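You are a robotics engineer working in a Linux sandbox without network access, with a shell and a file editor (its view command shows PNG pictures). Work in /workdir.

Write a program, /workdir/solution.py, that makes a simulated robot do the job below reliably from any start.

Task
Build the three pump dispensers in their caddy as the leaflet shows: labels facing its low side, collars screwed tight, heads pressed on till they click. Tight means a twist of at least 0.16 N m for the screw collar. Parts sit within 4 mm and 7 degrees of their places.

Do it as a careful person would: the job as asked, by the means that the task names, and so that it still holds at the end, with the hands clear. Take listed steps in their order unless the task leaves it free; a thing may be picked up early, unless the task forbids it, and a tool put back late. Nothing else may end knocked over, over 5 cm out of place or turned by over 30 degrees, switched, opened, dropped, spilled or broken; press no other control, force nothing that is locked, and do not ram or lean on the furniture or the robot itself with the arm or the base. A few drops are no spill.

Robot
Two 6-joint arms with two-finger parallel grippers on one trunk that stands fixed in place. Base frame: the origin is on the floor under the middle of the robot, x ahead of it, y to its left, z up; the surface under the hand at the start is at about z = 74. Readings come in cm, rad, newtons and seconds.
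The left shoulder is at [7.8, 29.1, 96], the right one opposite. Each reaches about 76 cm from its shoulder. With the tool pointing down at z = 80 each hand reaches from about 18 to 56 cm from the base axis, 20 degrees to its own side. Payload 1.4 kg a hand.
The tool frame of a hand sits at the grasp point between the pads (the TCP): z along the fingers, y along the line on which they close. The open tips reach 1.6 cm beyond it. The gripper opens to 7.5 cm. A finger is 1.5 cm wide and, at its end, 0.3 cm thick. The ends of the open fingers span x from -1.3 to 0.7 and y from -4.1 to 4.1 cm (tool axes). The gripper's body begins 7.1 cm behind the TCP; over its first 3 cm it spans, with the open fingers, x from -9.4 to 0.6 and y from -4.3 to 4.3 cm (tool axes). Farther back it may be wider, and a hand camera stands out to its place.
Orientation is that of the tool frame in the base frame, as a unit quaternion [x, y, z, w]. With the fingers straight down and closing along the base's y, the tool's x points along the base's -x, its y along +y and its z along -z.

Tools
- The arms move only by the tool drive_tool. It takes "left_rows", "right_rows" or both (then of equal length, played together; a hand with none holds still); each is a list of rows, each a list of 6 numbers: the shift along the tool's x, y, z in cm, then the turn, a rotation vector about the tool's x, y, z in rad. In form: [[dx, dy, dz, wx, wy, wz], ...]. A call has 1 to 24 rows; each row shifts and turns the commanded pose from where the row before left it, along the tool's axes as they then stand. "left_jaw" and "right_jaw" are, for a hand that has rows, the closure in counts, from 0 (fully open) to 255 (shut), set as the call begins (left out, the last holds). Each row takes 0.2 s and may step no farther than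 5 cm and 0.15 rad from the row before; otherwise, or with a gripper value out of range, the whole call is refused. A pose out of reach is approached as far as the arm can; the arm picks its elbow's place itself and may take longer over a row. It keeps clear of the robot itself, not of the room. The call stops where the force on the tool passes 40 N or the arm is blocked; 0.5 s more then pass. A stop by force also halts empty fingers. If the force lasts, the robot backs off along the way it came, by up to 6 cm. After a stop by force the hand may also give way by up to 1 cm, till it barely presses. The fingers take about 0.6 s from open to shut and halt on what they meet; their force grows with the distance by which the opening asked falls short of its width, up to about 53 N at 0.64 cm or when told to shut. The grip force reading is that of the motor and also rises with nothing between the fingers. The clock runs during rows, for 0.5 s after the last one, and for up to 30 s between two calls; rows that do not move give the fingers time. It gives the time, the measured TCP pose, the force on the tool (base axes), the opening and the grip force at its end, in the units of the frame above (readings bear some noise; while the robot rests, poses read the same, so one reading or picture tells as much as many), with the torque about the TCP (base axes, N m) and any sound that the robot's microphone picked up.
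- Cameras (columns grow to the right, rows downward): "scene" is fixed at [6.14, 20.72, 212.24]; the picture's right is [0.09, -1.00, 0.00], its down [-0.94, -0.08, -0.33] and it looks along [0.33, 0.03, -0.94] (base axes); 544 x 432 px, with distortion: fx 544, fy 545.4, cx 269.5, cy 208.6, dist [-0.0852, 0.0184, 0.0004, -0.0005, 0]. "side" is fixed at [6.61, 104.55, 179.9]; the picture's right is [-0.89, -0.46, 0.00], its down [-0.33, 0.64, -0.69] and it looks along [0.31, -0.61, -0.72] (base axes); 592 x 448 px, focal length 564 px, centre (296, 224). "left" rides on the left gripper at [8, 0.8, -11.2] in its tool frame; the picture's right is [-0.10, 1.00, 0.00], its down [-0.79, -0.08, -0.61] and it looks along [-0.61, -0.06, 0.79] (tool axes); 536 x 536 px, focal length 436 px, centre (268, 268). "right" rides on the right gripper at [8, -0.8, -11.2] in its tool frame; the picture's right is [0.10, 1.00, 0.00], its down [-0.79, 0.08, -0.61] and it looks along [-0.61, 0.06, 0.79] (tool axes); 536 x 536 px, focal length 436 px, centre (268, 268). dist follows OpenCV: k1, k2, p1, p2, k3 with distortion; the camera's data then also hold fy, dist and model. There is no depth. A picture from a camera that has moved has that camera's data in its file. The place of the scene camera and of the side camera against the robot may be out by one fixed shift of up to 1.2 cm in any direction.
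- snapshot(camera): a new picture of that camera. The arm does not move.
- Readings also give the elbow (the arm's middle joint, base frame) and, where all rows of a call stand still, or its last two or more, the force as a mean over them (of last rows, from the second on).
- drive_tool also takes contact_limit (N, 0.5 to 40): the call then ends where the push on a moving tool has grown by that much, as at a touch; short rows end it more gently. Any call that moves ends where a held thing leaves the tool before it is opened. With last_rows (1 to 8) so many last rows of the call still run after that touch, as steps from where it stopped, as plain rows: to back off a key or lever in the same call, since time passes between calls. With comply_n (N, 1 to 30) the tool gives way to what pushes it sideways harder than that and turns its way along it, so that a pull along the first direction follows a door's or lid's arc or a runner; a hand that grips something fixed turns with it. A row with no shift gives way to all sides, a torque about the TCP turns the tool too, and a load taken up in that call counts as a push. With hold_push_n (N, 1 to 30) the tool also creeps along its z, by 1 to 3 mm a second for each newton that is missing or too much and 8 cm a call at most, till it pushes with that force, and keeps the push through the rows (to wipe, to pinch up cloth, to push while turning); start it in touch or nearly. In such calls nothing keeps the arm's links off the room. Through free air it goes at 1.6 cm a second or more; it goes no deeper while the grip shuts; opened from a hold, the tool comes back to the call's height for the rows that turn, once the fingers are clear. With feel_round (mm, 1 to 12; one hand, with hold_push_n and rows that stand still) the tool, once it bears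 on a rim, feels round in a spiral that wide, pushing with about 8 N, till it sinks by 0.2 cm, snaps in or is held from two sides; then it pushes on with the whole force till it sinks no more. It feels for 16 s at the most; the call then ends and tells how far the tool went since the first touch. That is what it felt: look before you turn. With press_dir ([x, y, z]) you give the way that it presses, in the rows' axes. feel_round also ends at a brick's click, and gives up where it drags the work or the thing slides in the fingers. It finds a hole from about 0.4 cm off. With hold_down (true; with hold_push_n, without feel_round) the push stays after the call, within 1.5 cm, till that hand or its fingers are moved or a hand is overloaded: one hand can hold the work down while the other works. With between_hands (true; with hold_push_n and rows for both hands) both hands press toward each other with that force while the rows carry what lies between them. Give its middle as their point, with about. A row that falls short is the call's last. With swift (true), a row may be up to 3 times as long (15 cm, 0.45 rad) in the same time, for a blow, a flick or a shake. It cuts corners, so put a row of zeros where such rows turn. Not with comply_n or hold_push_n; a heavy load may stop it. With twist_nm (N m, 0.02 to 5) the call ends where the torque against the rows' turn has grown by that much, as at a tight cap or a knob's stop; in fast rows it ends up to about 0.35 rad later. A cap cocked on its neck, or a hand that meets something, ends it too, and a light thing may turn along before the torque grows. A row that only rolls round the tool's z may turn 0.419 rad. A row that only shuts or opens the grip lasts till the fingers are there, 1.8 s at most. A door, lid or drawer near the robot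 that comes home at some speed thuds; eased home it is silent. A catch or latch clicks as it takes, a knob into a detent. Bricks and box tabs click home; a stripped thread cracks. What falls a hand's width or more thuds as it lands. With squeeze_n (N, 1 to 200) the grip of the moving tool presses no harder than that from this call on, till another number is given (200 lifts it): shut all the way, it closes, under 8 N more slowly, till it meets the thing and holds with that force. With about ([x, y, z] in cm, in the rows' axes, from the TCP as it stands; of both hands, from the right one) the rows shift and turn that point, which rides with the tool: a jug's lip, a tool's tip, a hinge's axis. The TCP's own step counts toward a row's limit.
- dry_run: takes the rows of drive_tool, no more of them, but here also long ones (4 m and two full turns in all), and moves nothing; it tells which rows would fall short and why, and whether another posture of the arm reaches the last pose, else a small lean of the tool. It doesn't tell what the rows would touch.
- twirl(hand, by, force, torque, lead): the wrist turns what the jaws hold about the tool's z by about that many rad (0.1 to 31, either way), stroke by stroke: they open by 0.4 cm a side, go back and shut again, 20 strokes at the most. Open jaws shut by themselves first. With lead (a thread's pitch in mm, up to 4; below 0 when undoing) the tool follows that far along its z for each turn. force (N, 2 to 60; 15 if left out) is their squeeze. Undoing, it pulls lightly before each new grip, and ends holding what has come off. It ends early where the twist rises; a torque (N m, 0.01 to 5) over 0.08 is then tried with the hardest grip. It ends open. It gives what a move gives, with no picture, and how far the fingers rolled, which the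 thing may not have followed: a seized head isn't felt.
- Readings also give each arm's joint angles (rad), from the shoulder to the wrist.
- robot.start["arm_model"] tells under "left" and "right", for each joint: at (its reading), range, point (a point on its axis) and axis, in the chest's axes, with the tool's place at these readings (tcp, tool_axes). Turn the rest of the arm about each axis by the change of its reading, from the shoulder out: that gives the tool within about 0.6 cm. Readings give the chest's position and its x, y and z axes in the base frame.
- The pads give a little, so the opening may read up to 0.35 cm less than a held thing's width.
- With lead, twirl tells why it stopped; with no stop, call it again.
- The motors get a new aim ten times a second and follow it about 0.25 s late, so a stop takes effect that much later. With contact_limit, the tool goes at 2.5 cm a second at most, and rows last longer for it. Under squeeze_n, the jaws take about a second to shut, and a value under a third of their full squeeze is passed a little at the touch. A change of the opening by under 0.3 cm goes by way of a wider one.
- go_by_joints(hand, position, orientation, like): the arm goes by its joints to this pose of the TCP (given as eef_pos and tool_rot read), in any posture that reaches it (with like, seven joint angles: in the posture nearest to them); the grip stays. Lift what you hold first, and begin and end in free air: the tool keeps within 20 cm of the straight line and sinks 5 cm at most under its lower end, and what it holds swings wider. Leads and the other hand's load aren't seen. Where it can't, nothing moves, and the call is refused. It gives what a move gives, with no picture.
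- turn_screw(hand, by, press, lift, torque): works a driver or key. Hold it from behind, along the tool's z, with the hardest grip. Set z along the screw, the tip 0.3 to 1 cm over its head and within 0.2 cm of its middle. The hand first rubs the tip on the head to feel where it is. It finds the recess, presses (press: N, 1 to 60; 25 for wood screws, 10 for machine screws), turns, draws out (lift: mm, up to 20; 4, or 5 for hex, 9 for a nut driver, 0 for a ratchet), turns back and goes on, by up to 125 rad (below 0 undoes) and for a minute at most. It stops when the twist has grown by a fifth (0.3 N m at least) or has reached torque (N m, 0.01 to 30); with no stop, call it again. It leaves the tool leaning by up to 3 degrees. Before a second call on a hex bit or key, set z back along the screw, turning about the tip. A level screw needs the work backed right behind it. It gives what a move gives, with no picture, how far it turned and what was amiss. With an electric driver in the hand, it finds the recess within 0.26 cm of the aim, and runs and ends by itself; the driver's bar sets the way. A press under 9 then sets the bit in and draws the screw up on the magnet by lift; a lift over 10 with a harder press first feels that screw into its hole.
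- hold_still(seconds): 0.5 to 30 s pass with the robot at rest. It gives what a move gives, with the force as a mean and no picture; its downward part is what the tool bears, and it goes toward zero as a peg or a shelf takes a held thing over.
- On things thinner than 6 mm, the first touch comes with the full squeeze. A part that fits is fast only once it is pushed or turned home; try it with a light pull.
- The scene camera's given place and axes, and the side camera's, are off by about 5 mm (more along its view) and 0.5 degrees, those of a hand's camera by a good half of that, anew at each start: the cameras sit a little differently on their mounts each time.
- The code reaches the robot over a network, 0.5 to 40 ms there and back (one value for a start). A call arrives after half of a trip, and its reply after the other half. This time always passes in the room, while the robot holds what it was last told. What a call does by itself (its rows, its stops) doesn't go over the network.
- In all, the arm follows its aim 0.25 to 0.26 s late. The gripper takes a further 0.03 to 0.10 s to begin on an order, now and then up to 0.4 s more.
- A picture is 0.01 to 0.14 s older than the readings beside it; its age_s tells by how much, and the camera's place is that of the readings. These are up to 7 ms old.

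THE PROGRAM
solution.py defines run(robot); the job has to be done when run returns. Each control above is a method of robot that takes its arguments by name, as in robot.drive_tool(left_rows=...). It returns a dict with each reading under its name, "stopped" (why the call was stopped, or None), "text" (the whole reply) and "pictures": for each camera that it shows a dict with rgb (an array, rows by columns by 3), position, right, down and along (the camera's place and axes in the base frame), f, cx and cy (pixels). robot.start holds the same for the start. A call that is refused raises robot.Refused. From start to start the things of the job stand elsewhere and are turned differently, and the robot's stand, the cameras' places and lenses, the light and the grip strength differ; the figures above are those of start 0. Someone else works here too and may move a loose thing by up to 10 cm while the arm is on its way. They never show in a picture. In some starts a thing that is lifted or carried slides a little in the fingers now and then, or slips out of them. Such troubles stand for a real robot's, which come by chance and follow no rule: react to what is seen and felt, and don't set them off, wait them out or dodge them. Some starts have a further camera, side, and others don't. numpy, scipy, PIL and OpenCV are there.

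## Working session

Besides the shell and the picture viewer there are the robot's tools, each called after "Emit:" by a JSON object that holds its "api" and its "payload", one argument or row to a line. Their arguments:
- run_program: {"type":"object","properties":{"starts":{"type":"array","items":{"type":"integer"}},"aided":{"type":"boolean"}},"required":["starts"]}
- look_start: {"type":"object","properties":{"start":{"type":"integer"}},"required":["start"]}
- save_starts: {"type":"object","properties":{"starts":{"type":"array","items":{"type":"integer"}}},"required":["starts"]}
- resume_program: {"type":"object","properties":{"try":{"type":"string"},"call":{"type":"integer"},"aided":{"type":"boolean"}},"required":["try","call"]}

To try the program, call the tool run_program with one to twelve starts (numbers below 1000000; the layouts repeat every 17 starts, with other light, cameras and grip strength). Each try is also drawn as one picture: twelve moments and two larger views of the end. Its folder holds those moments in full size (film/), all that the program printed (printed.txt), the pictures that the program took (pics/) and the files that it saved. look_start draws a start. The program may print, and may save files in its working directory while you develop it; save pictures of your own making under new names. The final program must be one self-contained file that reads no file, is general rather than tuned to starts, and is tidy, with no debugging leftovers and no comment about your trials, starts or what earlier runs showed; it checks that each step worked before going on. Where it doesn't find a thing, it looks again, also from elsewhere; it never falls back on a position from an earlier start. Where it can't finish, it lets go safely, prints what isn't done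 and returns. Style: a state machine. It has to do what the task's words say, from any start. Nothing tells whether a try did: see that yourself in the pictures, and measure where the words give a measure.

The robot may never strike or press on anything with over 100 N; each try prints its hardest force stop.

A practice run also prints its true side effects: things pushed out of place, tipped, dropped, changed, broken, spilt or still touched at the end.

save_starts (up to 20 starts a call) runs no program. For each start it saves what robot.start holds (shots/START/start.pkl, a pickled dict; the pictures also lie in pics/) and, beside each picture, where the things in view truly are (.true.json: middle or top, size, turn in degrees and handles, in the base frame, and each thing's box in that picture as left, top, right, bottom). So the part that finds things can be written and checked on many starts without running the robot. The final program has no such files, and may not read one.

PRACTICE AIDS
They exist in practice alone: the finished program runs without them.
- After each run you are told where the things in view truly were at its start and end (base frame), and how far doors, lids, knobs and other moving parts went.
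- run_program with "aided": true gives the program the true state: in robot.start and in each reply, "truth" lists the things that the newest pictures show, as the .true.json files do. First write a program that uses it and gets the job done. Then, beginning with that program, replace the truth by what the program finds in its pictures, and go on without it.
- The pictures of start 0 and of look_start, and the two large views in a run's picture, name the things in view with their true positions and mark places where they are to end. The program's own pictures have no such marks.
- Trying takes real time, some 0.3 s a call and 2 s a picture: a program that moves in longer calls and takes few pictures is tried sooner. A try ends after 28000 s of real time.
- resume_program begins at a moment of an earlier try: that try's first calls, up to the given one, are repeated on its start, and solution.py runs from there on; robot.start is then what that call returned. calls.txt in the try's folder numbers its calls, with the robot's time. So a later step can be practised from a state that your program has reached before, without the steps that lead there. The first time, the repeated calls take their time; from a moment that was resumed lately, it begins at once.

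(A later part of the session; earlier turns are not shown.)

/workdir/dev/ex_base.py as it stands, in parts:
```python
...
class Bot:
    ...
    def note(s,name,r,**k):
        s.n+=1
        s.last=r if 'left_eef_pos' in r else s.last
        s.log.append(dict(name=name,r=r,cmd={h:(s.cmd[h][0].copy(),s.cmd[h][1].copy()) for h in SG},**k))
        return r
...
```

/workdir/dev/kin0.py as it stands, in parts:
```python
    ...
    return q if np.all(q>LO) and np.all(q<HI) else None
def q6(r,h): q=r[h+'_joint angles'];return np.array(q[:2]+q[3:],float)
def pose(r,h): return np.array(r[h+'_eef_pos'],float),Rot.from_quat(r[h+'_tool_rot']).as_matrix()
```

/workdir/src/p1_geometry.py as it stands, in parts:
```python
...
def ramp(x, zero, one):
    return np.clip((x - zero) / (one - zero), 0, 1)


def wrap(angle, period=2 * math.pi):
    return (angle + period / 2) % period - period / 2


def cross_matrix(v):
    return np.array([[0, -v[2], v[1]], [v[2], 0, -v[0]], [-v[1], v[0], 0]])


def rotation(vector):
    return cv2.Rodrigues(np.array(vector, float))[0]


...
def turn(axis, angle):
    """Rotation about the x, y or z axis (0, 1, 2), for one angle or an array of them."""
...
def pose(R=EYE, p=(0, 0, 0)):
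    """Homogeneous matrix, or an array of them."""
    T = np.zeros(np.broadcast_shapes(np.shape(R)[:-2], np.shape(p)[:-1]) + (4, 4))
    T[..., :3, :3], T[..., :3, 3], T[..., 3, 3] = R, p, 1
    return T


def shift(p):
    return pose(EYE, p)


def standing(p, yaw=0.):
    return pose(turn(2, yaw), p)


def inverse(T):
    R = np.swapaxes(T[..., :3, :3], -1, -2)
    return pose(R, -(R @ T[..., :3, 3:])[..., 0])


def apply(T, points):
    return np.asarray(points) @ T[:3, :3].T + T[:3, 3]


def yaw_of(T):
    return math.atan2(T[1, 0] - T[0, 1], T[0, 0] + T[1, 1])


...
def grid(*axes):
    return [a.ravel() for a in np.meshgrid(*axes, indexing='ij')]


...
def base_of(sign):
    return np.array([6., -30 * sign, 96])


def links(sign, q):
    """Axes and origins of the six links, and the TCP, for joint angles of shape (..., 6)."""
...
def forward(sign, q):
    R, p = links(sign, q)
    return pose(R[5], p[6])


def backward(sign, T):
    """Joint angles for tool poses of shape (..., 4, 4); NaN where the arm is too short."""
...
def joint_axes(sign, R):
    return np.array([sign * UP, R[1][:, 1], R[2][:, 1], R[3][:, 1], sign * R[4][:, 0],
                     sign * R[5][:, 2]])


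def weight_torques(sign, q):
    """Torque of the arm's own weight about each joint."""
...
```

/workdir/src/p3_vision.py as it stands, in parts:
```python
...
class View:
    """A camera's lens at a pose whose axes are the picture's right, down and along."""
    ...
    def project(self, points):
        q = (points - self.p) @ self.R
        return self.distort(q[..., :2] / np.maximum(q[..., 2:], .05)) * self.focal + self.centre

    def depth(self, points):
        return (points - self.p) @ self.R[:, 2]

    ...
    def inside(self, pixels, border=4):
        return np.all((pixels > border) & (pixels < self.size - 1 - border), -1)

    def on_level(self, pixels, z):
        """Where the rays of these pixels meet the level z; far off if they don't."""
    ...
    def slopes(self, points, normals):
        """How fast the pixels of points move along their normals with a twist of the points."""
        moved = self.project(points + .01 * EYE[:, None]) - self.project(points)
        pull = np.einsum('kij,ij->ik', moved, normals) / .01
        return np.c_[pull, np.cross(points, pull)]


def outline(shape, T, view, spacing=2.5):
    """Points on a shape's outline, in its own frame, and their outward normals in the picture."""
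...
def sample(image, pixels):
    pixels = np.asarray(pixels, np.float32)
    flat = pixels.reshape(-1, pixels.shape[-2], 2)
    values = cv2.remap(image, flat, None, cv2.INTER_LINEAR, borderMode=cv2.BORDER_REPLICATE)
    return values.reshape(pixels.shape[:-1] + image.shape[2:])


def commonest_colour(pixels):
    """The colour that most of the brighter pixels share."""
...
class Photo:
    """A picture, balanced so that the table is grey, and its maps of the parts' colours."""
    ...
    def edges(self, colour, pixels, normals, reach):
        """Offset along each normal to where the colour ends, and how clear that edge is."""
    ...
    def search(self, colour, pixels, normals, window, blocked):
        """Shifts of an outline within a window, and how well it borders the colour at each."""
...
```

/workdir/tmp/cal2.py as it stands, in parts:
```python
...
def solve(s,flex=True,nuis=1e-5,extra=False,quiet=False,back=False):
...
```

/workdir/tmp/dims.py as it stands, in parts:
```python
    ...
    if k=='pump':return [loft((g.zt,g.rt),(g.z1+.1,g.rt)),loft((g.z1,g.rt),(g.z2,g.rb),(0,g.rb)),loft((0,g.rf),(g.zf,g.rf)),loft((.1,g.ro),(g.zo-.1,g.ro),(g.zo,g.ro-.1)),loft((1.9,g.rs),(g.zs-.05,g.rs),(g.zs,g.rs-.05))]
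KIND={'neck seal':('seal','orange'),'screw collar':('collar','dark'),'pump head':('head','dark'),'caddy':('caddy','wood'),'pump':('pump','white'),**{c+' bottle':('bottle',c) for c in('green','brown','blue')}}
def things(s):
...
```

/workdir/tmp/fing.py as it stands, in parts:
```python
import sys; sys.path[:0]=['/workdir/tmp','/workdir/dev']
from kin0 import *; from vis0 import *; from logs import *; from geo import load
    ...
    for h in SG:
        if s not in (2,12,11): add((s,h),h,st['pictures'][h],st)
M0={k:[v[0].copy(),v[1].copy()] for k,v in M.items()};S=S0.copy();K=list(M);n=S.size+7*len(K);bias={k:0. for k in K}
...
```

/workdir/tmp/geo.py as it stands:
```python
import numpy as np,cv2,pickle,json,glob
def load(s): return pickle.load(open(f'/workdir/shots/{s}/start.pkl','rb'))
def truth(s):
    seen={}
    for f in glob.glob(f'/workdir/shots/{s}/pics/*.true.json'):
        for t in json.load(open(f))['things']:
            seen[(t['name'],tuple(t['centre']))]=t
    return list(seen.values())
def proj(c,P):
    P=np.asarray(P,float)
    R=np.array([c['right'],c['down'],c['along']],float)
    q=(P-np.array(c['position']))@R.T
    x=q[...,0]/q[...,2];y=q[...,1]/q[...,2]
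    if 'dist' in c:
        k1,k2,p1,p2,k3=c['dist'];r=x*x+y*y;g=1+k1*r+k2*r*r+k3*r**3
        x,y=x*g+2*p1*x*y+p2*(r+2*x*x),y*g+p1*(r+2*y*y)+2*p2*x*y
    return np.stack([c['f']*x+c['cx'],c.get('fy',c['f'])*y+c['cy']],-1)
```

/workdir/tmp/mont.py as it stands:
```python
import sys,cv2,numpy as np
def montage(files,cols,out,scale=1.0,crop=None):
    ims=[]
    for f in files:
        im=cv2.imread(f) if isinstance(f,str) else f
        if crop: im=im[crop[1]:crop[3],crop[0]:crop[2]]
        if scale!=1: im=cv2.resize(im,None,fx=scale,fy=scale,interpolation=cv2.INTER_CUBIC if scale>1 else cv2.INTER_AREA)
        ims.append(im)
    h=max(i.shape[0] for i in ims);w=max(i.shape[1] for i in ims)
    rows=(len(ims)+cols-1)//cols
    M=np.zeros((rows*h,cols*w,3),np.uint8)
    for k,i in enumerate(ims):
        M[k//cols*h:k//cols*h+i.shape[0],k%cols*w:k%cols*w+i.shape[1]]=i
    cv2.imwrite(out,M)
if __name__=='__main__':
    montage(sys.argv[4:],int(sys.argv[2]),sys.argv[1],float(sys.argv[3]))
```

```bash
cd /workdir/src; cat > p4_belief.py <<'E'
# ------------------------------------------------------------------------------------ belief

def spread(level, height, lean, yaw):
    return np.array([level, level, height, lean, lean, yaw])


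class Belief:
    """Mean and covariance of all that is uncertain."""

    def __init__(self):
        self.x, self.P = np.zeros(0), np.zeros((0, 0))

    def allot(self, deviations, means=0.):
        cells = slice(len(self.x), len(self.x) + len(deviations))
        self.x, self.P = np.pad(self.x, (0, len(deviations))), np.pad(self.P, (0, len(deviations)))
        self.fade(cells, 0., deviations)
        self.x[cells] = means
        return cells

    def fade(self, cells, kept, deviations):
        """Keeps a share of what is known of these cells and adds new doubt."""
        self.x[cells] *= kept
        self.P[cells] *= kept
        self.P[:, cells] *= kept
        self.P[cells, cells] += np.diag(np.square(deviations))


class Evidence:
    """Errors measured along rows of twists, each group with the Jacobian of its twist."""

    def __init__(self, groups):
        self.J = np.vstack([J for J, _, _, _ in groups])
        self.M = np.zeros((len(self.J),) * 2)
        self.b = np.zeros(len(self.J))
        for k, (_, rows, errors, weights) in enumerate(groups):
            at = slice(6 * k, 6 * k + 6)
            self.M[at, at], self.b[at] = (rows.T * weights) @ rows, rows.T @ (weights * errors)

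    def fuse(self, mean, P, around):
        """Kalman update of mean and P by evidence that was gathered at the state around."""
        PJ = P @ self.J.T
        gain = np.linalg.solve(np.eye(len(self.b)) + self.J @ PJ @ self.M, PJ.T).T
        P = P - gain @ self.M @ PJ.T
        return mean + gain @ (self.b + self.M @ self.J @ (around - mean)), (P + P.T) / 2


def twist_rows(axes, origin):
    """Twists about the base's origin of shifts along, and turns about, axes at an origin."""
    return np.block([[axes, cross_matrix(origin) @ axes], [0 * EYE, axes]])


class Node:
    """A frame with an uncertain pose on a parent frame, or on the base."""

    def __init__(self, belief, parent=None, T=np.eye(4), deviations=np.zeros(6)):
        self.belief, self.cells = belief, belief.allot(deviations)
        self.parent, self.anchor = parent, T

    def put(self, parent, T, deviations):
        self.parent, self.anchor = parent, T
        self.belief.fade(self.cells, 0., deviations)

    def loosen(self, deviations):
        self.belief.fade(self.cells, 1., deviations)

    def local(self, x=None):
        error = (self.belief.x if x is None else x)[self.cells]
        return pose(rotation(error[3:]) @ self.anchor[:3, :3], self.anchor[:3, 3] + error[:3])

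    def frame(self, x):
        """Pose in the base frame, and the Jacobian of its twist."""
        above, J = self.parent.frame(x) if self.parent else (np.eye(4), np.zeros((6, len(x))))
        T, J = above @ self.local(x), J.copy()
        J[:, self.cells] = twist_rows(above[:3, :3], T[:3, 3])
        return T, J

    @property
    def T(self):
        return self.parent.T @ self.local() if self.parent else self.local()

    @property
    def p(self):
        return self.T[:3, 3]

    def root(self):
        return self.parent.root() if self.parent else self


class Thing(Node):
    """Something that can be seen, hide other things and be in the way."""

    def __init__(self, belief, kind, shape=None):
        super().__init__(belief)
        self.kind, self.shape = kind, shape or SHAPES[kind]
        self.located = self.doubted = self.fitted = False
        self.quality = 0.

    def put(self, parent, T, deviations):
        super().put(parent, T, deviations)
        self.located, self.doubted = True, False

    def attach(self, parent, deviations):
        """Changes the parent and leaves the thing where it is."""
        self.put(parent, inverse(parent.T) @ self.T if parent else self.T, deviations)


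class Tool:
    """The true pose of a hand: its joints' readings and a learnt model of their errors."""

    MIDDLE = np.array([.5, .3, 1.5, 1.1, 1.57, 0])
    DRIFT = np.array([1.5, 1.5, 1.5, 2., 2., 2.5]) * 1e-3
    # Means and deviations in mrad: offset, gain, bow, sag, backlash and wind-up of each joint.
    MEANS = np.array([[0] * 6, [0] * 6, [0] * 6, [0, .8, 1.1, 8, 20, 0], [0, 0, 0, 1.8, .6, 0],
                      [-2.5, -.7, -.2, -1, -1.8, -1.8]])
    DEVIATIONS = np.array([[12, 12, 12, 40, 40, 50], [7] * 6, [7] * 6, [0, 2, 3, 8, 8, 8],
                           [0, 0, 1, 1.5, 1.5, 1.5], [1] * 6])

    def __init__(self, belief, side):
        self.belief, self.side, self.sign = belief, side, SIDES[side]
        self.cells = belief.allot(self.DEVIATIONS.ravel() * 1e-3, self.MEANS.ravel() * 1e-3)
        self.drift = belief.allot(self.DRIFT)
        self.base = Node(belief, None, pose(turn(1, -.012), base_of(self.sign)),
                         np.array([.7, .5, .5, .008, .01, .008]))
        self.fingers = {side: Thing(belief, 'finger', FINGERS[side]) for side in FINGERS}
        self.palm = Thing(belief, 'palm', PALM)
        self.palm.put(self, np.eye(4), np.zeros(6))
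        self.q = self.opening = self.terms = self.cache = None

    def update(self, q, lag, opening):
        if self.q is not None:
            kept = math.exp(-norm(q - self.q) / .8)
            self.belief.fade(self.drift, kept, self.DRIFT * math.sqrt(1 - kept ** 2))
        self.q, self.opening, self.cache = q, opening, None
        load = weight_torques(self.sign, q)
        self.terms = np.array([np.ones(6), np.sin(q - self.MIDDLE), 1 - np.cos(q - self.MIDDLE),
                               load, np.tanh(load / [1, .1, .1, .05, .03, .01]),
                               np.tanh(lag / .006)])
        for side, finger in self.fingers.items():
            finger.put(self, shift((0, side * opening / 2, 0)), np.array([0, .008, 0, 0, 0, 0]))

    def errors(self, x):
        """The joints' errors at this posture, and what carries the ideal arm onto the true one."""
        offsets = (x[self.cells].reshape(6, 6) * self.terms).sum(0) + x[self.drift]
        return offsets, self.base.local(x) @ shift(-base_of(self.sign))

    def frame(self, x):
        key = x[self.cells.start:self.base.cells.stop].tobytes()
        if self.cache is None or self.cache[0] != key:
            offsets, carry = self.errors(x)
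            R, p = links(self.sign, self.q + offsets)
            axes = joint_axes(self.sign, R) @ carry[:3, :3].T
            twists = np.c_[np.cross(apply(carry, p[:6]), axes), axes].T
            J = self.base.frame(x)[1]
            J[:, self.drift] = twists
            J[:, self.cells] = np.hstack([twists * term for term in self.terms])
            self.cache = key, carry @ pose(R[5], p[6]), J
        return self.cache[1:]

    @property
    def T(self):
        return self.frame(self.belief.x)[0]

    def root(self):
        return self

    def twists(self, point):
        """Shift of a point on the hand, and its turn, for each joint: 6 by 6."""
        J = self.frame(self.belief.x)[1][:, self.drift]
        return np.vstack([J[:3] - cross_matrix(point) @ J[3:], J[3:]])

    def pose_at(self, q):
        offsets, carry = self.errors(self.belief.x)
        return carry @ forward(self.sign, q + offsets)

    def joints_for(self, T):
        offsets, carry = self.errors(self.belief.x)
        return backward(self.sign, inverse(carry) @ T) - offsets

    def arm_balls(self, q):
        """Centres (..., n, 3) and radii of balls that cover the arm up to the wrist."""
        offsets, carry = self.errors(self.belief.x)
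        R, p = links(self.sign, q + offsets)
        knee = p[2] + R[2] @ np.array([-ELBOW_OFFSET, 0, 0])
        balls = [(p[1] + share * (p[2] - p[1]), 4.2) for share in (0, .25, .5, .75)]
        balls += [(p[2], 5.), (knee + 1.5 * R[2][..., 2], 4.8)]
        balls += [(knee + share * (p[3] - knee), 3.4) for share in (.3, .5, .7, .85)]
        balls += [(p[3], 4.), (p[4] - 6 * R[3][..., 0], 4.2), (p[4] - 4 * R[3][..., 0]
                                                               - 4 * R[3][..., 2], 3.)]
        centres = np.stack([centre for centre, _ in balls], -2)
        return apply(carry, centres), np.array([radius for _, radius in balls])


E
cat > p5_world.py <<'E'
# ------------------------------------------------------------------------------------- world

KINDS = ('green', 'blue', 'seal', 'caddy', 'brown', 'rack', 'collar', 'head', 'pump', 'leaflet')
ON_TABLE = spread(1., .01, .001, .2)


class Sighting:
    """The part of a thing's outline that a picture should show."""

    def __init__(self, thing, points, normals, share):
        self.thing, self.points, self.normals, self.share = thing, points, normals, share


class Study:
    """Fits the outlines of all known things to one picture."""

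    def __init__(self, world, name, picture):
        self.world, self.picture, self.camera = world, picture, world.cameras[name]
        self.x, self.P = world.belief.x, world.belief.P
        self.qualities, self.shares = {}, {}
        self.photo = Photo(picture['rgb'], self.table_colour(name))

    @property
    def view(self):
        return View(self.picture, self.camera.frame(self.x)[0])

    def table_colour(self, name):
        """The commonest colour where the picture should show the table round the parts."""
        view = self.view
        columns, rows = grid(np.arange(4, view.size[0], 8), np.arange(4, view.size[1], 8))
        spots = view.on_level(np.c_[columns, rows], TABLE)
        anchors = [t.p for t in self.world.things if t.located and t.root() is t]
        near = norm(spots[:, None] - np.array(anchors or [(42, 5, TABLE), (42, 40, TABLE)]), axis=2)
        covered = self.silhouettes(view, [b for b in self.world.bodies() if b.kind != 'leaflet'])
        use = (near.min(1) < 20) & (covered[rows, columns] == 0)
        if use.sum() > 60 or name not in self.world.table_colours:
            pixels = self.picture['rgb'][rows, columns]
            self.world.table_colours[name] = commonest_colour(pixels[use] if use.any() else pixels)
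        return self.world.table_colours[name]

    def other_arms(self):
        return [t.arm_balls(t.q) for t in self.world.tools.values() if t is not self.camera.parent]

    def silhouettes(self, view, bodies, border=3):
        """Mask of these bodies, of the arms and of the picture's rim."""
        mask = np.ones(view.size[::-1], np.float32)
        mask[1:-1, 1:-1] = 0
        for body in bodies:
            for piece in body.shape.pieces:
                corners = apply(body.frame(self.x)[0], piece.points)
                if view.depth(corners).min() > .5:
                    hull = cv2.convexHull(np.clip(view.project(corners), -9999, 9999).astype(np.int32))
                    cv2.fillConvexPoly(mask, hull, 1)
        for centres, radii in self.other_arms():
            for centre, radius in zip(centres, radii):
                if view.depth(centre) > radius:
                    pixel = tuple(int(v) for v in view.project(centre))
                    cv2.circle(mask, pixel, int(radius * view.scale(centre)), 1, -1)
        return cv2.dilate(mask, np.ones((2 * border + 1,) * 2))

    def hidden(self, view, points, owners, colours, bodies):
        """Which points lie behind another body, or before one of their own colour."""
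        rays = points - view.p
        bad = ~view.inside(view.project(points))
        for body in bodies:
            T = body.frame(self.x)[0]
            eye, local = apply(inverse(T), view.p), rays @ T[:3, :3]
            if body.shape.radius > norm(eye - body.shape.middle) or view.depth(T[:3, 3]) > -20:
                entry = np.min([piece.hit(eye, local, .12) for piece in body.shape.pieces], 0)
                alike = np.isfinite(entry) & (colours == body.shape.colour)
                bad |= (owners != id(body)) & ((entry < 1) | alike)
        for centres, radii in self.other_arms():
            along = np.clip(rays @ (centres - view.p).T / (rays * rays).sum(1)[:, None], 0, 1)
            miss = norm(along[..., None] * rays[:, None] - (centres - view.p), axis=2)
            bad |= (miss < radii).any(1)
        return bad

    def sight(self, things):
        view, drawn = self.view, []
        for thing in things:
            T = thing.frame(self.x)[0]
            middle = apply(T, thing.shape.middle)
            border = -1.5 * thing.shape.radius * view.scale(middle)
            if view.depth(middle) > 3 and view.inside(view.project(middle), border):
                spacing = np.clip(.12 * view.scale(middle), 1., 3.)
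                points, normals = outline(thing.shape, T, view, spacing)
                drawn += [(thing, points, normals, apply(T, points))] if len(points) else []
        if not drawn:
            return []
        counts = [len(d[1]) for d in drawn]
        bad = self.hidden(view, np.vstack([d[3] for d in drawn]),
                          np.repeat([id(d[0]) for d in drawn], counts),
                          np.repeat([d[0].shape.colour for d in drawn], counts), self.world.bodies())
        sightings = []
        for (thing, points, normals, _), out in zip(drawn, np.split(bad, np.cumsum(counts)[:-1])):
            if thing.kind == 'finger':
                out = out | (points[:, 2] < -4.5)
            if (~out).sum() >= min(40, max(12, .35 * len(out))):
                sightings.append(Sighting(thing, points[~out], normals[~out], (~out).mean()))
        return sightings

    def measure(self, sighting):
        """View, Jacobian, points in the base frame and slopes of a sighting at the present state."""
        (T, J), (eye, J_eye) = sighting.thing.frame(self.x), self.camera.frame(self.x)
        view, points = View(self.picture, eye), apply(T, sighting.points)
        return view, J - J_eye, points, view.slopes(points, sighting.normals)

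    def roughly(self, sighting, blocked):
        """Searches for an outline as far off as it may be, and moves the state toward it."""
        thing = sighting.thing
        view, J, points, _ = self.measure(sighting)
        middle = points.mean(0)
        rows = view.slopes(np.array([middle, middle]), np.eye(2))
        slack = 1.5 + .15 * view.scale(middle)
        doubt = rows @ J @ self.P @ J.T @ rows.T + slack ** 2 * np.eye(2)
        window = min(3.5 * math.sqrt(np.linalg.eigvalsh(doubt)[1]), 90)
        shifts, scores = self.photo.search(thing.shape.colour, view.project(points), sighting.normals,
                                           window, 0 * blocked if thing.kind == 'finger' else blocked)
        odds = np.einsum('ij,jk,ik->i', shifts, np.linalg.inv(doubt), shifts)
        best = (scores - .008 * odds).argmax()
        if scores[best] < .25:
            return False
        strengths, ways = np.linalg.eigh(sighting.normals.T @ sighting.normals / len(points))
        weights = np.minimum(4 * strengths, 1) ** 2 / (slack + window / 14) ** 2
        evidence = Evidence([(J, ways.T @ rows, ways.T @ shifts[best], weights)])
        self.x, self.P = evidence.fuse(self.x, self.P, self.x)
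        return True

    def finely(self, sightings, reaches):
        """One round of the fit to the edges, from the state that was known before the picture."""
        groups, scales = [], []
        for sighting, reach in zip(sightings, reaches):
            view, J, points, rows = self.measure(sighting)
            errors, clear = self.photo.edges(sighting.thing.shape.colour, view.project(points),
                                             sighting.normals, reach)
            noise = math.hypot(.4, .03 * view.scale(points.mean(0)))
            agreeing = (clear > .3) & (abs(errors) < 2 * noise)
            self.qualities[sighting.thing] = agreeing.mean()
            groups.append((J, rows, errors, clear * min(1., 30 / len(points)) / noise ** 2))
            scales.append(max(.6 * reach, 2 * noise))
        around = self.x
        for narrowing in (1., .7, .5):
            weighed = []
            for (J, rows, errors, weights), scale in zip(groups, scales):
                left = (errors - rows @ (J @ (self.x - around))) / (narrowing * scale)
                weighed.append((J, rows, errors, weights / (1 + left ** 2) ** 2))
            self.x, self.P = Evidence(weighed).fuse(self.world.belief.x, self.world.belief.P, around)

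    def match(self):
        """Fits all that the picture should show."""
        belief, tool = self.world.belief, self.camera.parent
        self.x, self.P, self.qualities = belief.x, belief.P, {}
        hand = [tool.palm, *tool.fingers.values()] if tool else []
        things = [t for t in self.world.things if t.located and t.kind != 'leaflet']
        if tool and tool.opening > 1.5 and not any(t.parent is tool for t in things):
            things = hand[1:] + things
        blocked = self.silhouettes(self.view, hand)
        expected = self.sight(things)
        self.shares = {s.thing: s.share for s in expected}
        found = [s.thing for s in expected if self.roughly(s, blocked)]
        for _ in range(3):
            sightings = self.sight(found)
            if not sightings:
                break
            reaches = []
            for sighting in sightings:
                _, J, _, rows = self.measure(sighting)
                doubt = np.einsum('ij,jk,ik->i', rows, J @ self.P @ J.T, rows).max()
                reaches.append(np.clip(2 * math.sqrt(doubt), 4, 12))
            while max(reaches) > 4:
                self.finely(sightings, reaches)
                reaches = np.maximum(.6 * np.array(reaches), 4)
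            self.finely(sightings, reaches)
            sightings = self.sight(found) or sightings
            self.qualities = {}
            for _ in range(2):
                self.finely(sightings, [2.5] * len(sightings))
            found = [s.thing for s in sightings if self.qualities[s.thing] > .35]
            if len(found) == len(sightings):
                return
        if not found:
            self.x, self.P, self.qualities = belief.x, belief.P, {}

    # ---- things that aren't where they were, or were never seen

    def trial(self, shape, T, bodies):
        """The visible outline of a shape at a pose, and its share of the whole outline."""
        view = self.view
        points, normals = outline(shape, T, view, np.clip(.15 * view.scale(T[:3, 3]), 1., 4.))
        if not len(points):
            return points, normals, 0.
        shown = ~self.hidden(view, apply(T, points), 0, shape.colour, bodies)
        return points[shown], normals[shown], shown.mean()

    def settle(self, shape, T, bodies):
        """Fits a shape that stands on the table by itself. Gives its quality and its pose."""
        view, quality = self.view, 0.
        scale = view.scale(T[:3, 3])
        for reach in np.maximum(np.array([.6, .35, .15, 0]) * scale, 2):
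            points, normals, share = self.trial(shape, T, bodies)
            if share < .45 or len(points) < 12:
                return 0., T
            points = apply(T, points)
            pixels = view.project(points)
            errors, clear = self.photo.edges(shape.colour, pixels, normals, reach)
            rows = view.slopes(points, normals) @ twist_rows(EYE, T[:3, 3])[:, [0, 1, 5]]
            weights = clear / (1 + (errors / (.6 * reach)) ** 2) ** 2
            step = np.linalg.solve((rows.T * weights) @ rows + np.diag([1, 1, 20.]),
                                   rows.T @ (weights * errors))
            T = standing(T[:3, 3] + (*step[:2], 0), yaw_of(T) + step[2])
            noise = math.hypot(.4, .03 * scale)
            agreeing = clear * np.exp(-((errors - rows @ step) / (2 * noise)) ** 2)
            ground = sample(self.photo.map('table'), pixels + normals * (2.5 + .4 * scale)).mean()
            quality = agreeing.mean() * ramp(ground, .05, .25) * ramp(share, 0, .7)
        return quality, T

    def identify(self, kinds, pixel, bodies, blocked):
        """The kind and pose that best explain a patch of colour. Gives (quality, kind, pose)."""
        view, results = self.view, [(0., None, None)]
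        for kind in kinds:
            shape, guesses = SHAPES[kind], []
            centre = view.on_level(pixel, TABLE + shape.middle[2])
            if not 15 < norm(centre[:2]) < 115:
                continue
            window = (.5 + .35 * shape.radius) * view.scale(centre)
            for yaw in np.arange(0, shape.period or .1, math.pi / 12):
                T = standing(centre, yaw) @ shift(-shape.middle)
                T[2, 3] = TABLE
                points, normals = outline(shape, T, view, 1 + window / 14)
                if len(points):
                    shifts, scores = self.photo.search(shape.colour, view.project(apply(T, points)),
                                                       normals, window, blocked)
                    moved = view.on_level(pixel + shifts[scores.argmax()], centre[2]) - centre
                    guesses.append((scores.max(), shift(moved) @ T))
            guesses.sort(key=lambda guess: -guess[0])
            starts = [T for score, T in guesses[:3] if score > .25]
            starts += [T @ standing((0, 0, 0), math.pi) for T in starts[:1] if kind == 'caddy']
            for T in starts:
                quality, T = self.settle(shape, T, bodies)
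                results.append((quality, kind, T))
        return max(results, key=lambda result: result[0])

    def discover(self):
        """Looks for parts on the table that the fit doesn't explain. Tells if it placed any."""
        view, world, changed = self.view, self.world, False
        kept = {t for t in world.bodies() if t.root() is not t or t.fitted
                or t.kind in ('leaflet', 'trunk') or self.qualities.get(t, 0) > .8}
        for kinds in (('green',), ('blue',), ('caddy',), ('rack',), ('brown',), ('seal',),
                      ('collar', 'head')):
            if all(t in kept for t in world.things if t.kind in kinds):
                continue
            bodies = [b for b in world.bodies() if b in kept
                      or b.kind not in kinds and self.qualities.get(b, 0) > .5]
            blocked = self.silhouettes(view, [b for b in bodies if b.kind != 'pump'], 1)
            shape = SHAPES[kinds[0]]
            mask = ((self.photo.map(shape.colour) > .5) & (blocked == 0)).astype(np.uint8)
            mask = cv2.morphologyEx(mask, cv2.MORPH_CLOSE, np.ones((3, 3)))
            _, _, stats, pixels = cv2.connectedComponentsWithStats(mask)
            for area, pixel in sorted(zip(stats[1:, 4], pixels[1:]), key=lambda blob: -blob[0])[:16]:
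                size = shape.radius * view.scale(view.on_level(pixel, TABLE + shape.middle[2]))
                if size < 3.5 or not .2 < area / size ** 2 < 6:
                    continue
                quality, kind, T = self.identify(kinds, pixel, bodies, blocked)
                thing = quality > .5 and world.owner(kind, T, kept, self.qualities)
                if thing and quality > self.qualities.get(thing, 0) + .05 and (
                        not thing.located or self.qualities.get(thing, 0) < .5
                        or gap(thing.T, T)[1] > .4 and thing.shape.period > 2):
                    world.stand(thing, T)
                    self.x[thing.cells], self.qualities[thing], changed = 0, quality, True
                if thing:
                    kept.add(thing)
        return changed

    def find_leaflet(self):
        """The leaflet is the board of paper whose lower edges border on the table."""
        view, table = self.view, self.photo.map('table')
        rise = np.array([0, .507, .862])
        marks = [((x, 0, 0), rise, (0, -1, 0)) for x in np.linspace(-20, 20, 14)]
        marks += [(side * 21.2 * EYE[0] + up * rise, -side * EYE[0], 1.5 * side * EYE[0])
                  for side in (1, -1) for up in (1, 3, 5, 7, 9, 11, 13)]
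        edge, inward, outward = (np.array(column, float) for column in zip(*marks))
        paper = cv2.blur(self.photo.map('paper') - table, (3, 3))
        x, y = grid(np.arange(0, 100.), np.arange(-60, 100.))
        best = 0, None
        for yaw in np.radians(np.arange(-160, -19, 3)):
            facing = (np.hypot(x, y) > 50) & (x * -math.sin(yaw) + y * math.cos(yaw) > 45)
            spots = np.c_[x, y, 0 * x + TABLE][facing]
            spots = spots[view.inside(view.project(spots))]
            if len(spots):
                inner, outer = (view.project(spots[:, None] + points @ turn(2, yaw).T)
                                for points in (edge + 1.2 * inward, edge + 1.2 * outward))
                scores = (sample(paper, inner) * sample(table, outer) * view.inside(outer)).mean(1)
                if scores.max() > best[0]:
                    best = scores.max(), standing(spots[scores.argmax()], yaw)
        return best


class World:
    """All that is known of the room."""

    def __init__(self, robot):
        self.robot, self.belief = robot, Belief()
        self.tools = {side: Tool(self.belief, side) for side in SIDES}
        self.things = [Thing(self.belief, kind) for kind in KINDS
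                       for _ in range(3 if kind in ('seal', 'pump', 'collar', 'head') else 1)]
        self.trunk = Thing(self.belief, 'trunk', TRUNK)
        self.trunk.located = True
        self.cameras, self.table_colours, self.leaflet_score = {}, {}, .25
        for name, picture in robot.start['pictures'].items():
            axes = np.array([picture['right'], picture['down'], picture['along']], float).T
            left, _, right = np.linalg.svd(axes)
            T, parent = pose(left @ right, picture['position']), self.tools.get(name)
            if parent:
                T = inverse(read_pose(robot.start, name)) @ T
            deviations = [.35, .2, .4, .006, .006, .006] if parent else [.9] * 3 + [.01] * 3
            self.cameras[name] = Node(self.belief, parent, T, np.array(deviations))

    def all(self, kind):
        return [t for t in self.things if t.kind == kind]

    def one(self, kind):
        return self.all(kind)[0]

    def bodies(self):
        hands = [b for tool in self.tools.values() for b in (tool.palm, *tool.fingers.values())]
        return [t for t in self.things if t.located] + hands + [self.trunk]

    def owner(self, kind, T, taken, qualities):
        """Which thing of this kind most likely is the one seen at T."""
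        def rank(thing):
            if not thing.located:
                return 20
            away = norm(thing.p - T[:3, 3])
            if away > 2.5 and qualities.get(thing, 0) > .5:
                return math.inf
            return away if away < 2.5 or thing.doubted else 20 + away if away < 13 else math.inf
        free = [t for t in self.all(kind) if t not in taken and rank(t) < math.inf]
        return min(free, key=rank, default=None)

    def stand(self, thing, T):
        """Takes a thing to stand on the table at T, in place of whatever was thought there."""
        for other in self.things:
            if other.located and other.root() is other and norm(other.p - T[:3, 3]) < 1.8:
                other.located = False
        thing.put(None, T, ON_TABLE)
        if thing.kind == 'rack':
            for pump, x in zip(self.all('pump'), RACK_HOLES):
                if not pump.located:
                    pump.put(thing, shift((x, 0, RACK_TOP)), spread(.08, .02, .008, 0))

    def look(self, name, picture=None, seek=True):
        """Takes a picture and learns from it. Gives the quality of fit of the things that it shows."""
        picture = picture or self.robot.snapshot(camera=name)['pictures'][name]
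        study = Study(self, name, picture)
        study.match()
        for thing, share in study.shares.items():
            quality = study.qualities.get(thing, 0)
            if quality > .5 or share > .6:
                thing.doubted = quality < .35
        if seek and name not in SIDES and self.leaflet_score < .5:
            score, T = study.find_leaflet()
            if score > self.leaflet_score:
                self.leaflet_score = score
                self.one('leaflet').put(None, T, np.zeros(6))
        if seek and study.discover():
            study.match()
        self.belief.x, self.belief.P = study.x, study.P
        return study.qualities


def read_pose(reply, side):
    R = Rotation.from_quat(reply[side + '_tool_rot']).as_matrix()
    return pose(R, reply[side + '_eef_pos'])


def read_joints(reply, side):
    return np.delete(np.array(reply[side + '_joint angles'], float), 2)


E
cat > /workdir/tmp/lib.py <<'E'
import sys,glob,types,pickle,json,cv2,numpy as np,math,time
sys.path[:0]=['/workdir/tmp']
np.set_printoptions(precision=2,suppress=True,linewidth=200)
def module():
    src=''.join(open(f).read() for f in sorted(glob.glob('/workdir/src/p*.py')))
    open('/workdir/tmp/sol_mod.py','w').write(src)
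    import sol_mod;return sol_mod
S=module()
KIND={'neck seal':'seal','screw collar':'collar','pump head':'head','caddy':'caddy','pump':'pump',**{c+' bottle':c for c in('green','brown','blue')}}
def true_poses(T):
    out=[]
    for t in T:
        if t['name'] not in KIND: continue
        k=KIND[t['name']];yaw=math.radians(t['yaw']);sh=S.SHAPES[k];p=np.array(t['centre'],float)-S.turn(2,yaw)@(0,-1.55 if k=='head' else 0,0)
        p[2]-={'seal':.64,'pump':-3.6,'caddy':3.1,'collar':1.1,'head':1.1}.get(k,6.1);out.append((k,p,yaw))
    return out
def compare(world,T):
    o=[];TP=true_poses(T)
    for t in world.things:
        if t.kind in('rack','leaflet'):
            o.append('%s %s'%(t.kind,'%.0f,%.0f,%.0f'%(*t.p[:2],math.degrees(S.yaw_of(t.T))) if t.located else '--'));continue
        if not t.located:o.append(t.kind+' --');continue
        k,p,yaw=min([a for a in TP if a[0]==t.kind],key=lambda a:np.linalg.norm(a[1]-t.p))
        o.append('%s%s %.1f%s'%(t.kind[:4],'?'*t.doubted,np.linalg.norm(p-t.p),'/%.0f'%math.degrees(S.wrap(S.yaw_of(t.T)-yaw,t.shape.period)) if t.shape.period else ''))
    return ' | '.join(o)
def overlay(world,name,pic,k=1.5):
    st=S.Study(world,name,pic);im=cv2.resize(pic['rgb'][:,:,::-1].copy(),None,fx=k,fy=k,interpolation=cv2.INTER_CUBIC);v=st.view
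    tool=st.camera.parent
    for s in st.sight([t for t in world.things if t.located]+(list(tool.fingers.values()) if tool else [])):
        u=v.project(S.apply(s.thing.T,s.points));e,c=st.photo.edges(s.thing.shape.colour,u,s.normals,2.5)
        for a,ee,cc in zip(u,e,c): cv2.circle(im,tuple(np.round((a+.5)*k-.5).astype(int).tolist()),1,(0,255,0) if cc>.3 and abs(ee)<1.2 else (0,0,255),-1 if k>1.6 else 0)
    return im
E
cat > /workdir/tmp/t_detect.py <<'E'
from lib import *
from geo import load,truth
from mont import montage
ims=[]
for s in map(int,sys.argv[1:]):
    st=load(s);w=S.World(types.SimpleNamespace(start=st));t0=time.time()
    for h,t in w.tools.items(): t.update(S.read_joints(st,h),np.zeros(6),st[h+'_opening'])
    for h in S.SIDES: q=w.look(h,st['pictures'][h],seek=False)
    for c in ('scene',): q=w.look(c,st['pictures'][c])
    print(s,'%.1fs'%(time.time()-t0),'leaf %.2f'%w.leaflet_score,compare(w,truth(s)));ims.append(overlay(w,'scene',st['pictures']['scene'],1.5))
montage(ims[:4],2,'/workdir/tmp/m1.png')
E
cd /workdir; export OMP_NUM_THREADS=1 OPENBLAS_NUM_THREADS=1; python tmp/t_detect.py 0 9 13 6
```

```text
0 11.5s leaf 0.27 gree 0.4/1 | blue 0.5/1 | seal 0.7 | seal 0.5 | seal 42.5 | cadd 0.7/1 | brow 0.6/0 | rack 56,-3,90 | coll 21.3 | coll 1.1 | coll 1.3 | head 1.1/1 | head 1.1/1 | head 1.3/0 | pump 1.2 | pump 1.1 | pump 1.1 | leaflet 26,-44,-139
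9 10.7s leaf 0.29 gree 0.8/0 | blue -- | seal 0.7 | seal 0.9 | seal 0.8 | cadd 1.2/180 | brow 0.6/-2 | rack 55,-4,90 | coll 0.9 | coll 1.1 | coll 1.2 | head 26.8/-148 | head 1.1/-1 | head -- | pump 1.0 | pump 1.0 | pump 1.0 | leaflet 94,12,-94
13 9.4s leaf 0.25 gree 1.1/1 | blue 1.1/2 | seal 1.3 | seal 1.4 | seal -- | cadd 1.2/-0 | brow 1.2/-3 | rack 56,38,135 | coll 1.2 | coll 1.2 | coll 1.2 | head 1.2/0 | head 1.2/0 | head 1.2/0 | pump 1.1 | pump 1.0 | pump 1.1 | leaflet --
6 10.2s leaf 0.40 green -- | blue 1.0/-1 | seal 0.8 | seal 0.9 | seal -- | cadd 0.8/0 | brown -- | rack 51,16,90 | coll 0.8 | coll 0.9 | collar -- | head 0.8/-0 | head 0.7/-1 | head 0.9/-1 | pump 0.8 | pump 0.8 | pump 0.8 | leaflet 87,36,-103
```

```bash
cd /workdir; export OMP_NUM_THREADS=1 OPENBLAS_NUM_THREADS=1; cat > tmp/t_maps.py <<'E'
from lib import *
from geo import load,truth
from mont import montage
ims=[]
for s in map(int,sys.argv[1:]):
    st=load(s);w=S.World(types.SimpleNamespace(start=st))
    for h,t in w.tools.items(): t.update(S.read_joints(st,h),np.zeros(6),st[h+'_opening'])
    sd=S.Study(w,'scene',st['pictures']['scene']);ph=sd.photo
    ims.append(np.clip(ph.image[:,:,::-1]*170,0,255).astype('uint8'))
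    ims.append((np.dstack([ph.map('paper'),ph.map('table'),ph.map('dark')])*255).astype('uint8'))
    ims.append(np.clip(np.dstack([ph.light*150,128+ph.yellow*2000,128+ph.red*2000]),0,255).astype('uint8'))
montage(ims,3,'/workdir/tmp/m2.png')
E
python tmp/t_maps.py 0 9 13
```

```text
(no output)
```

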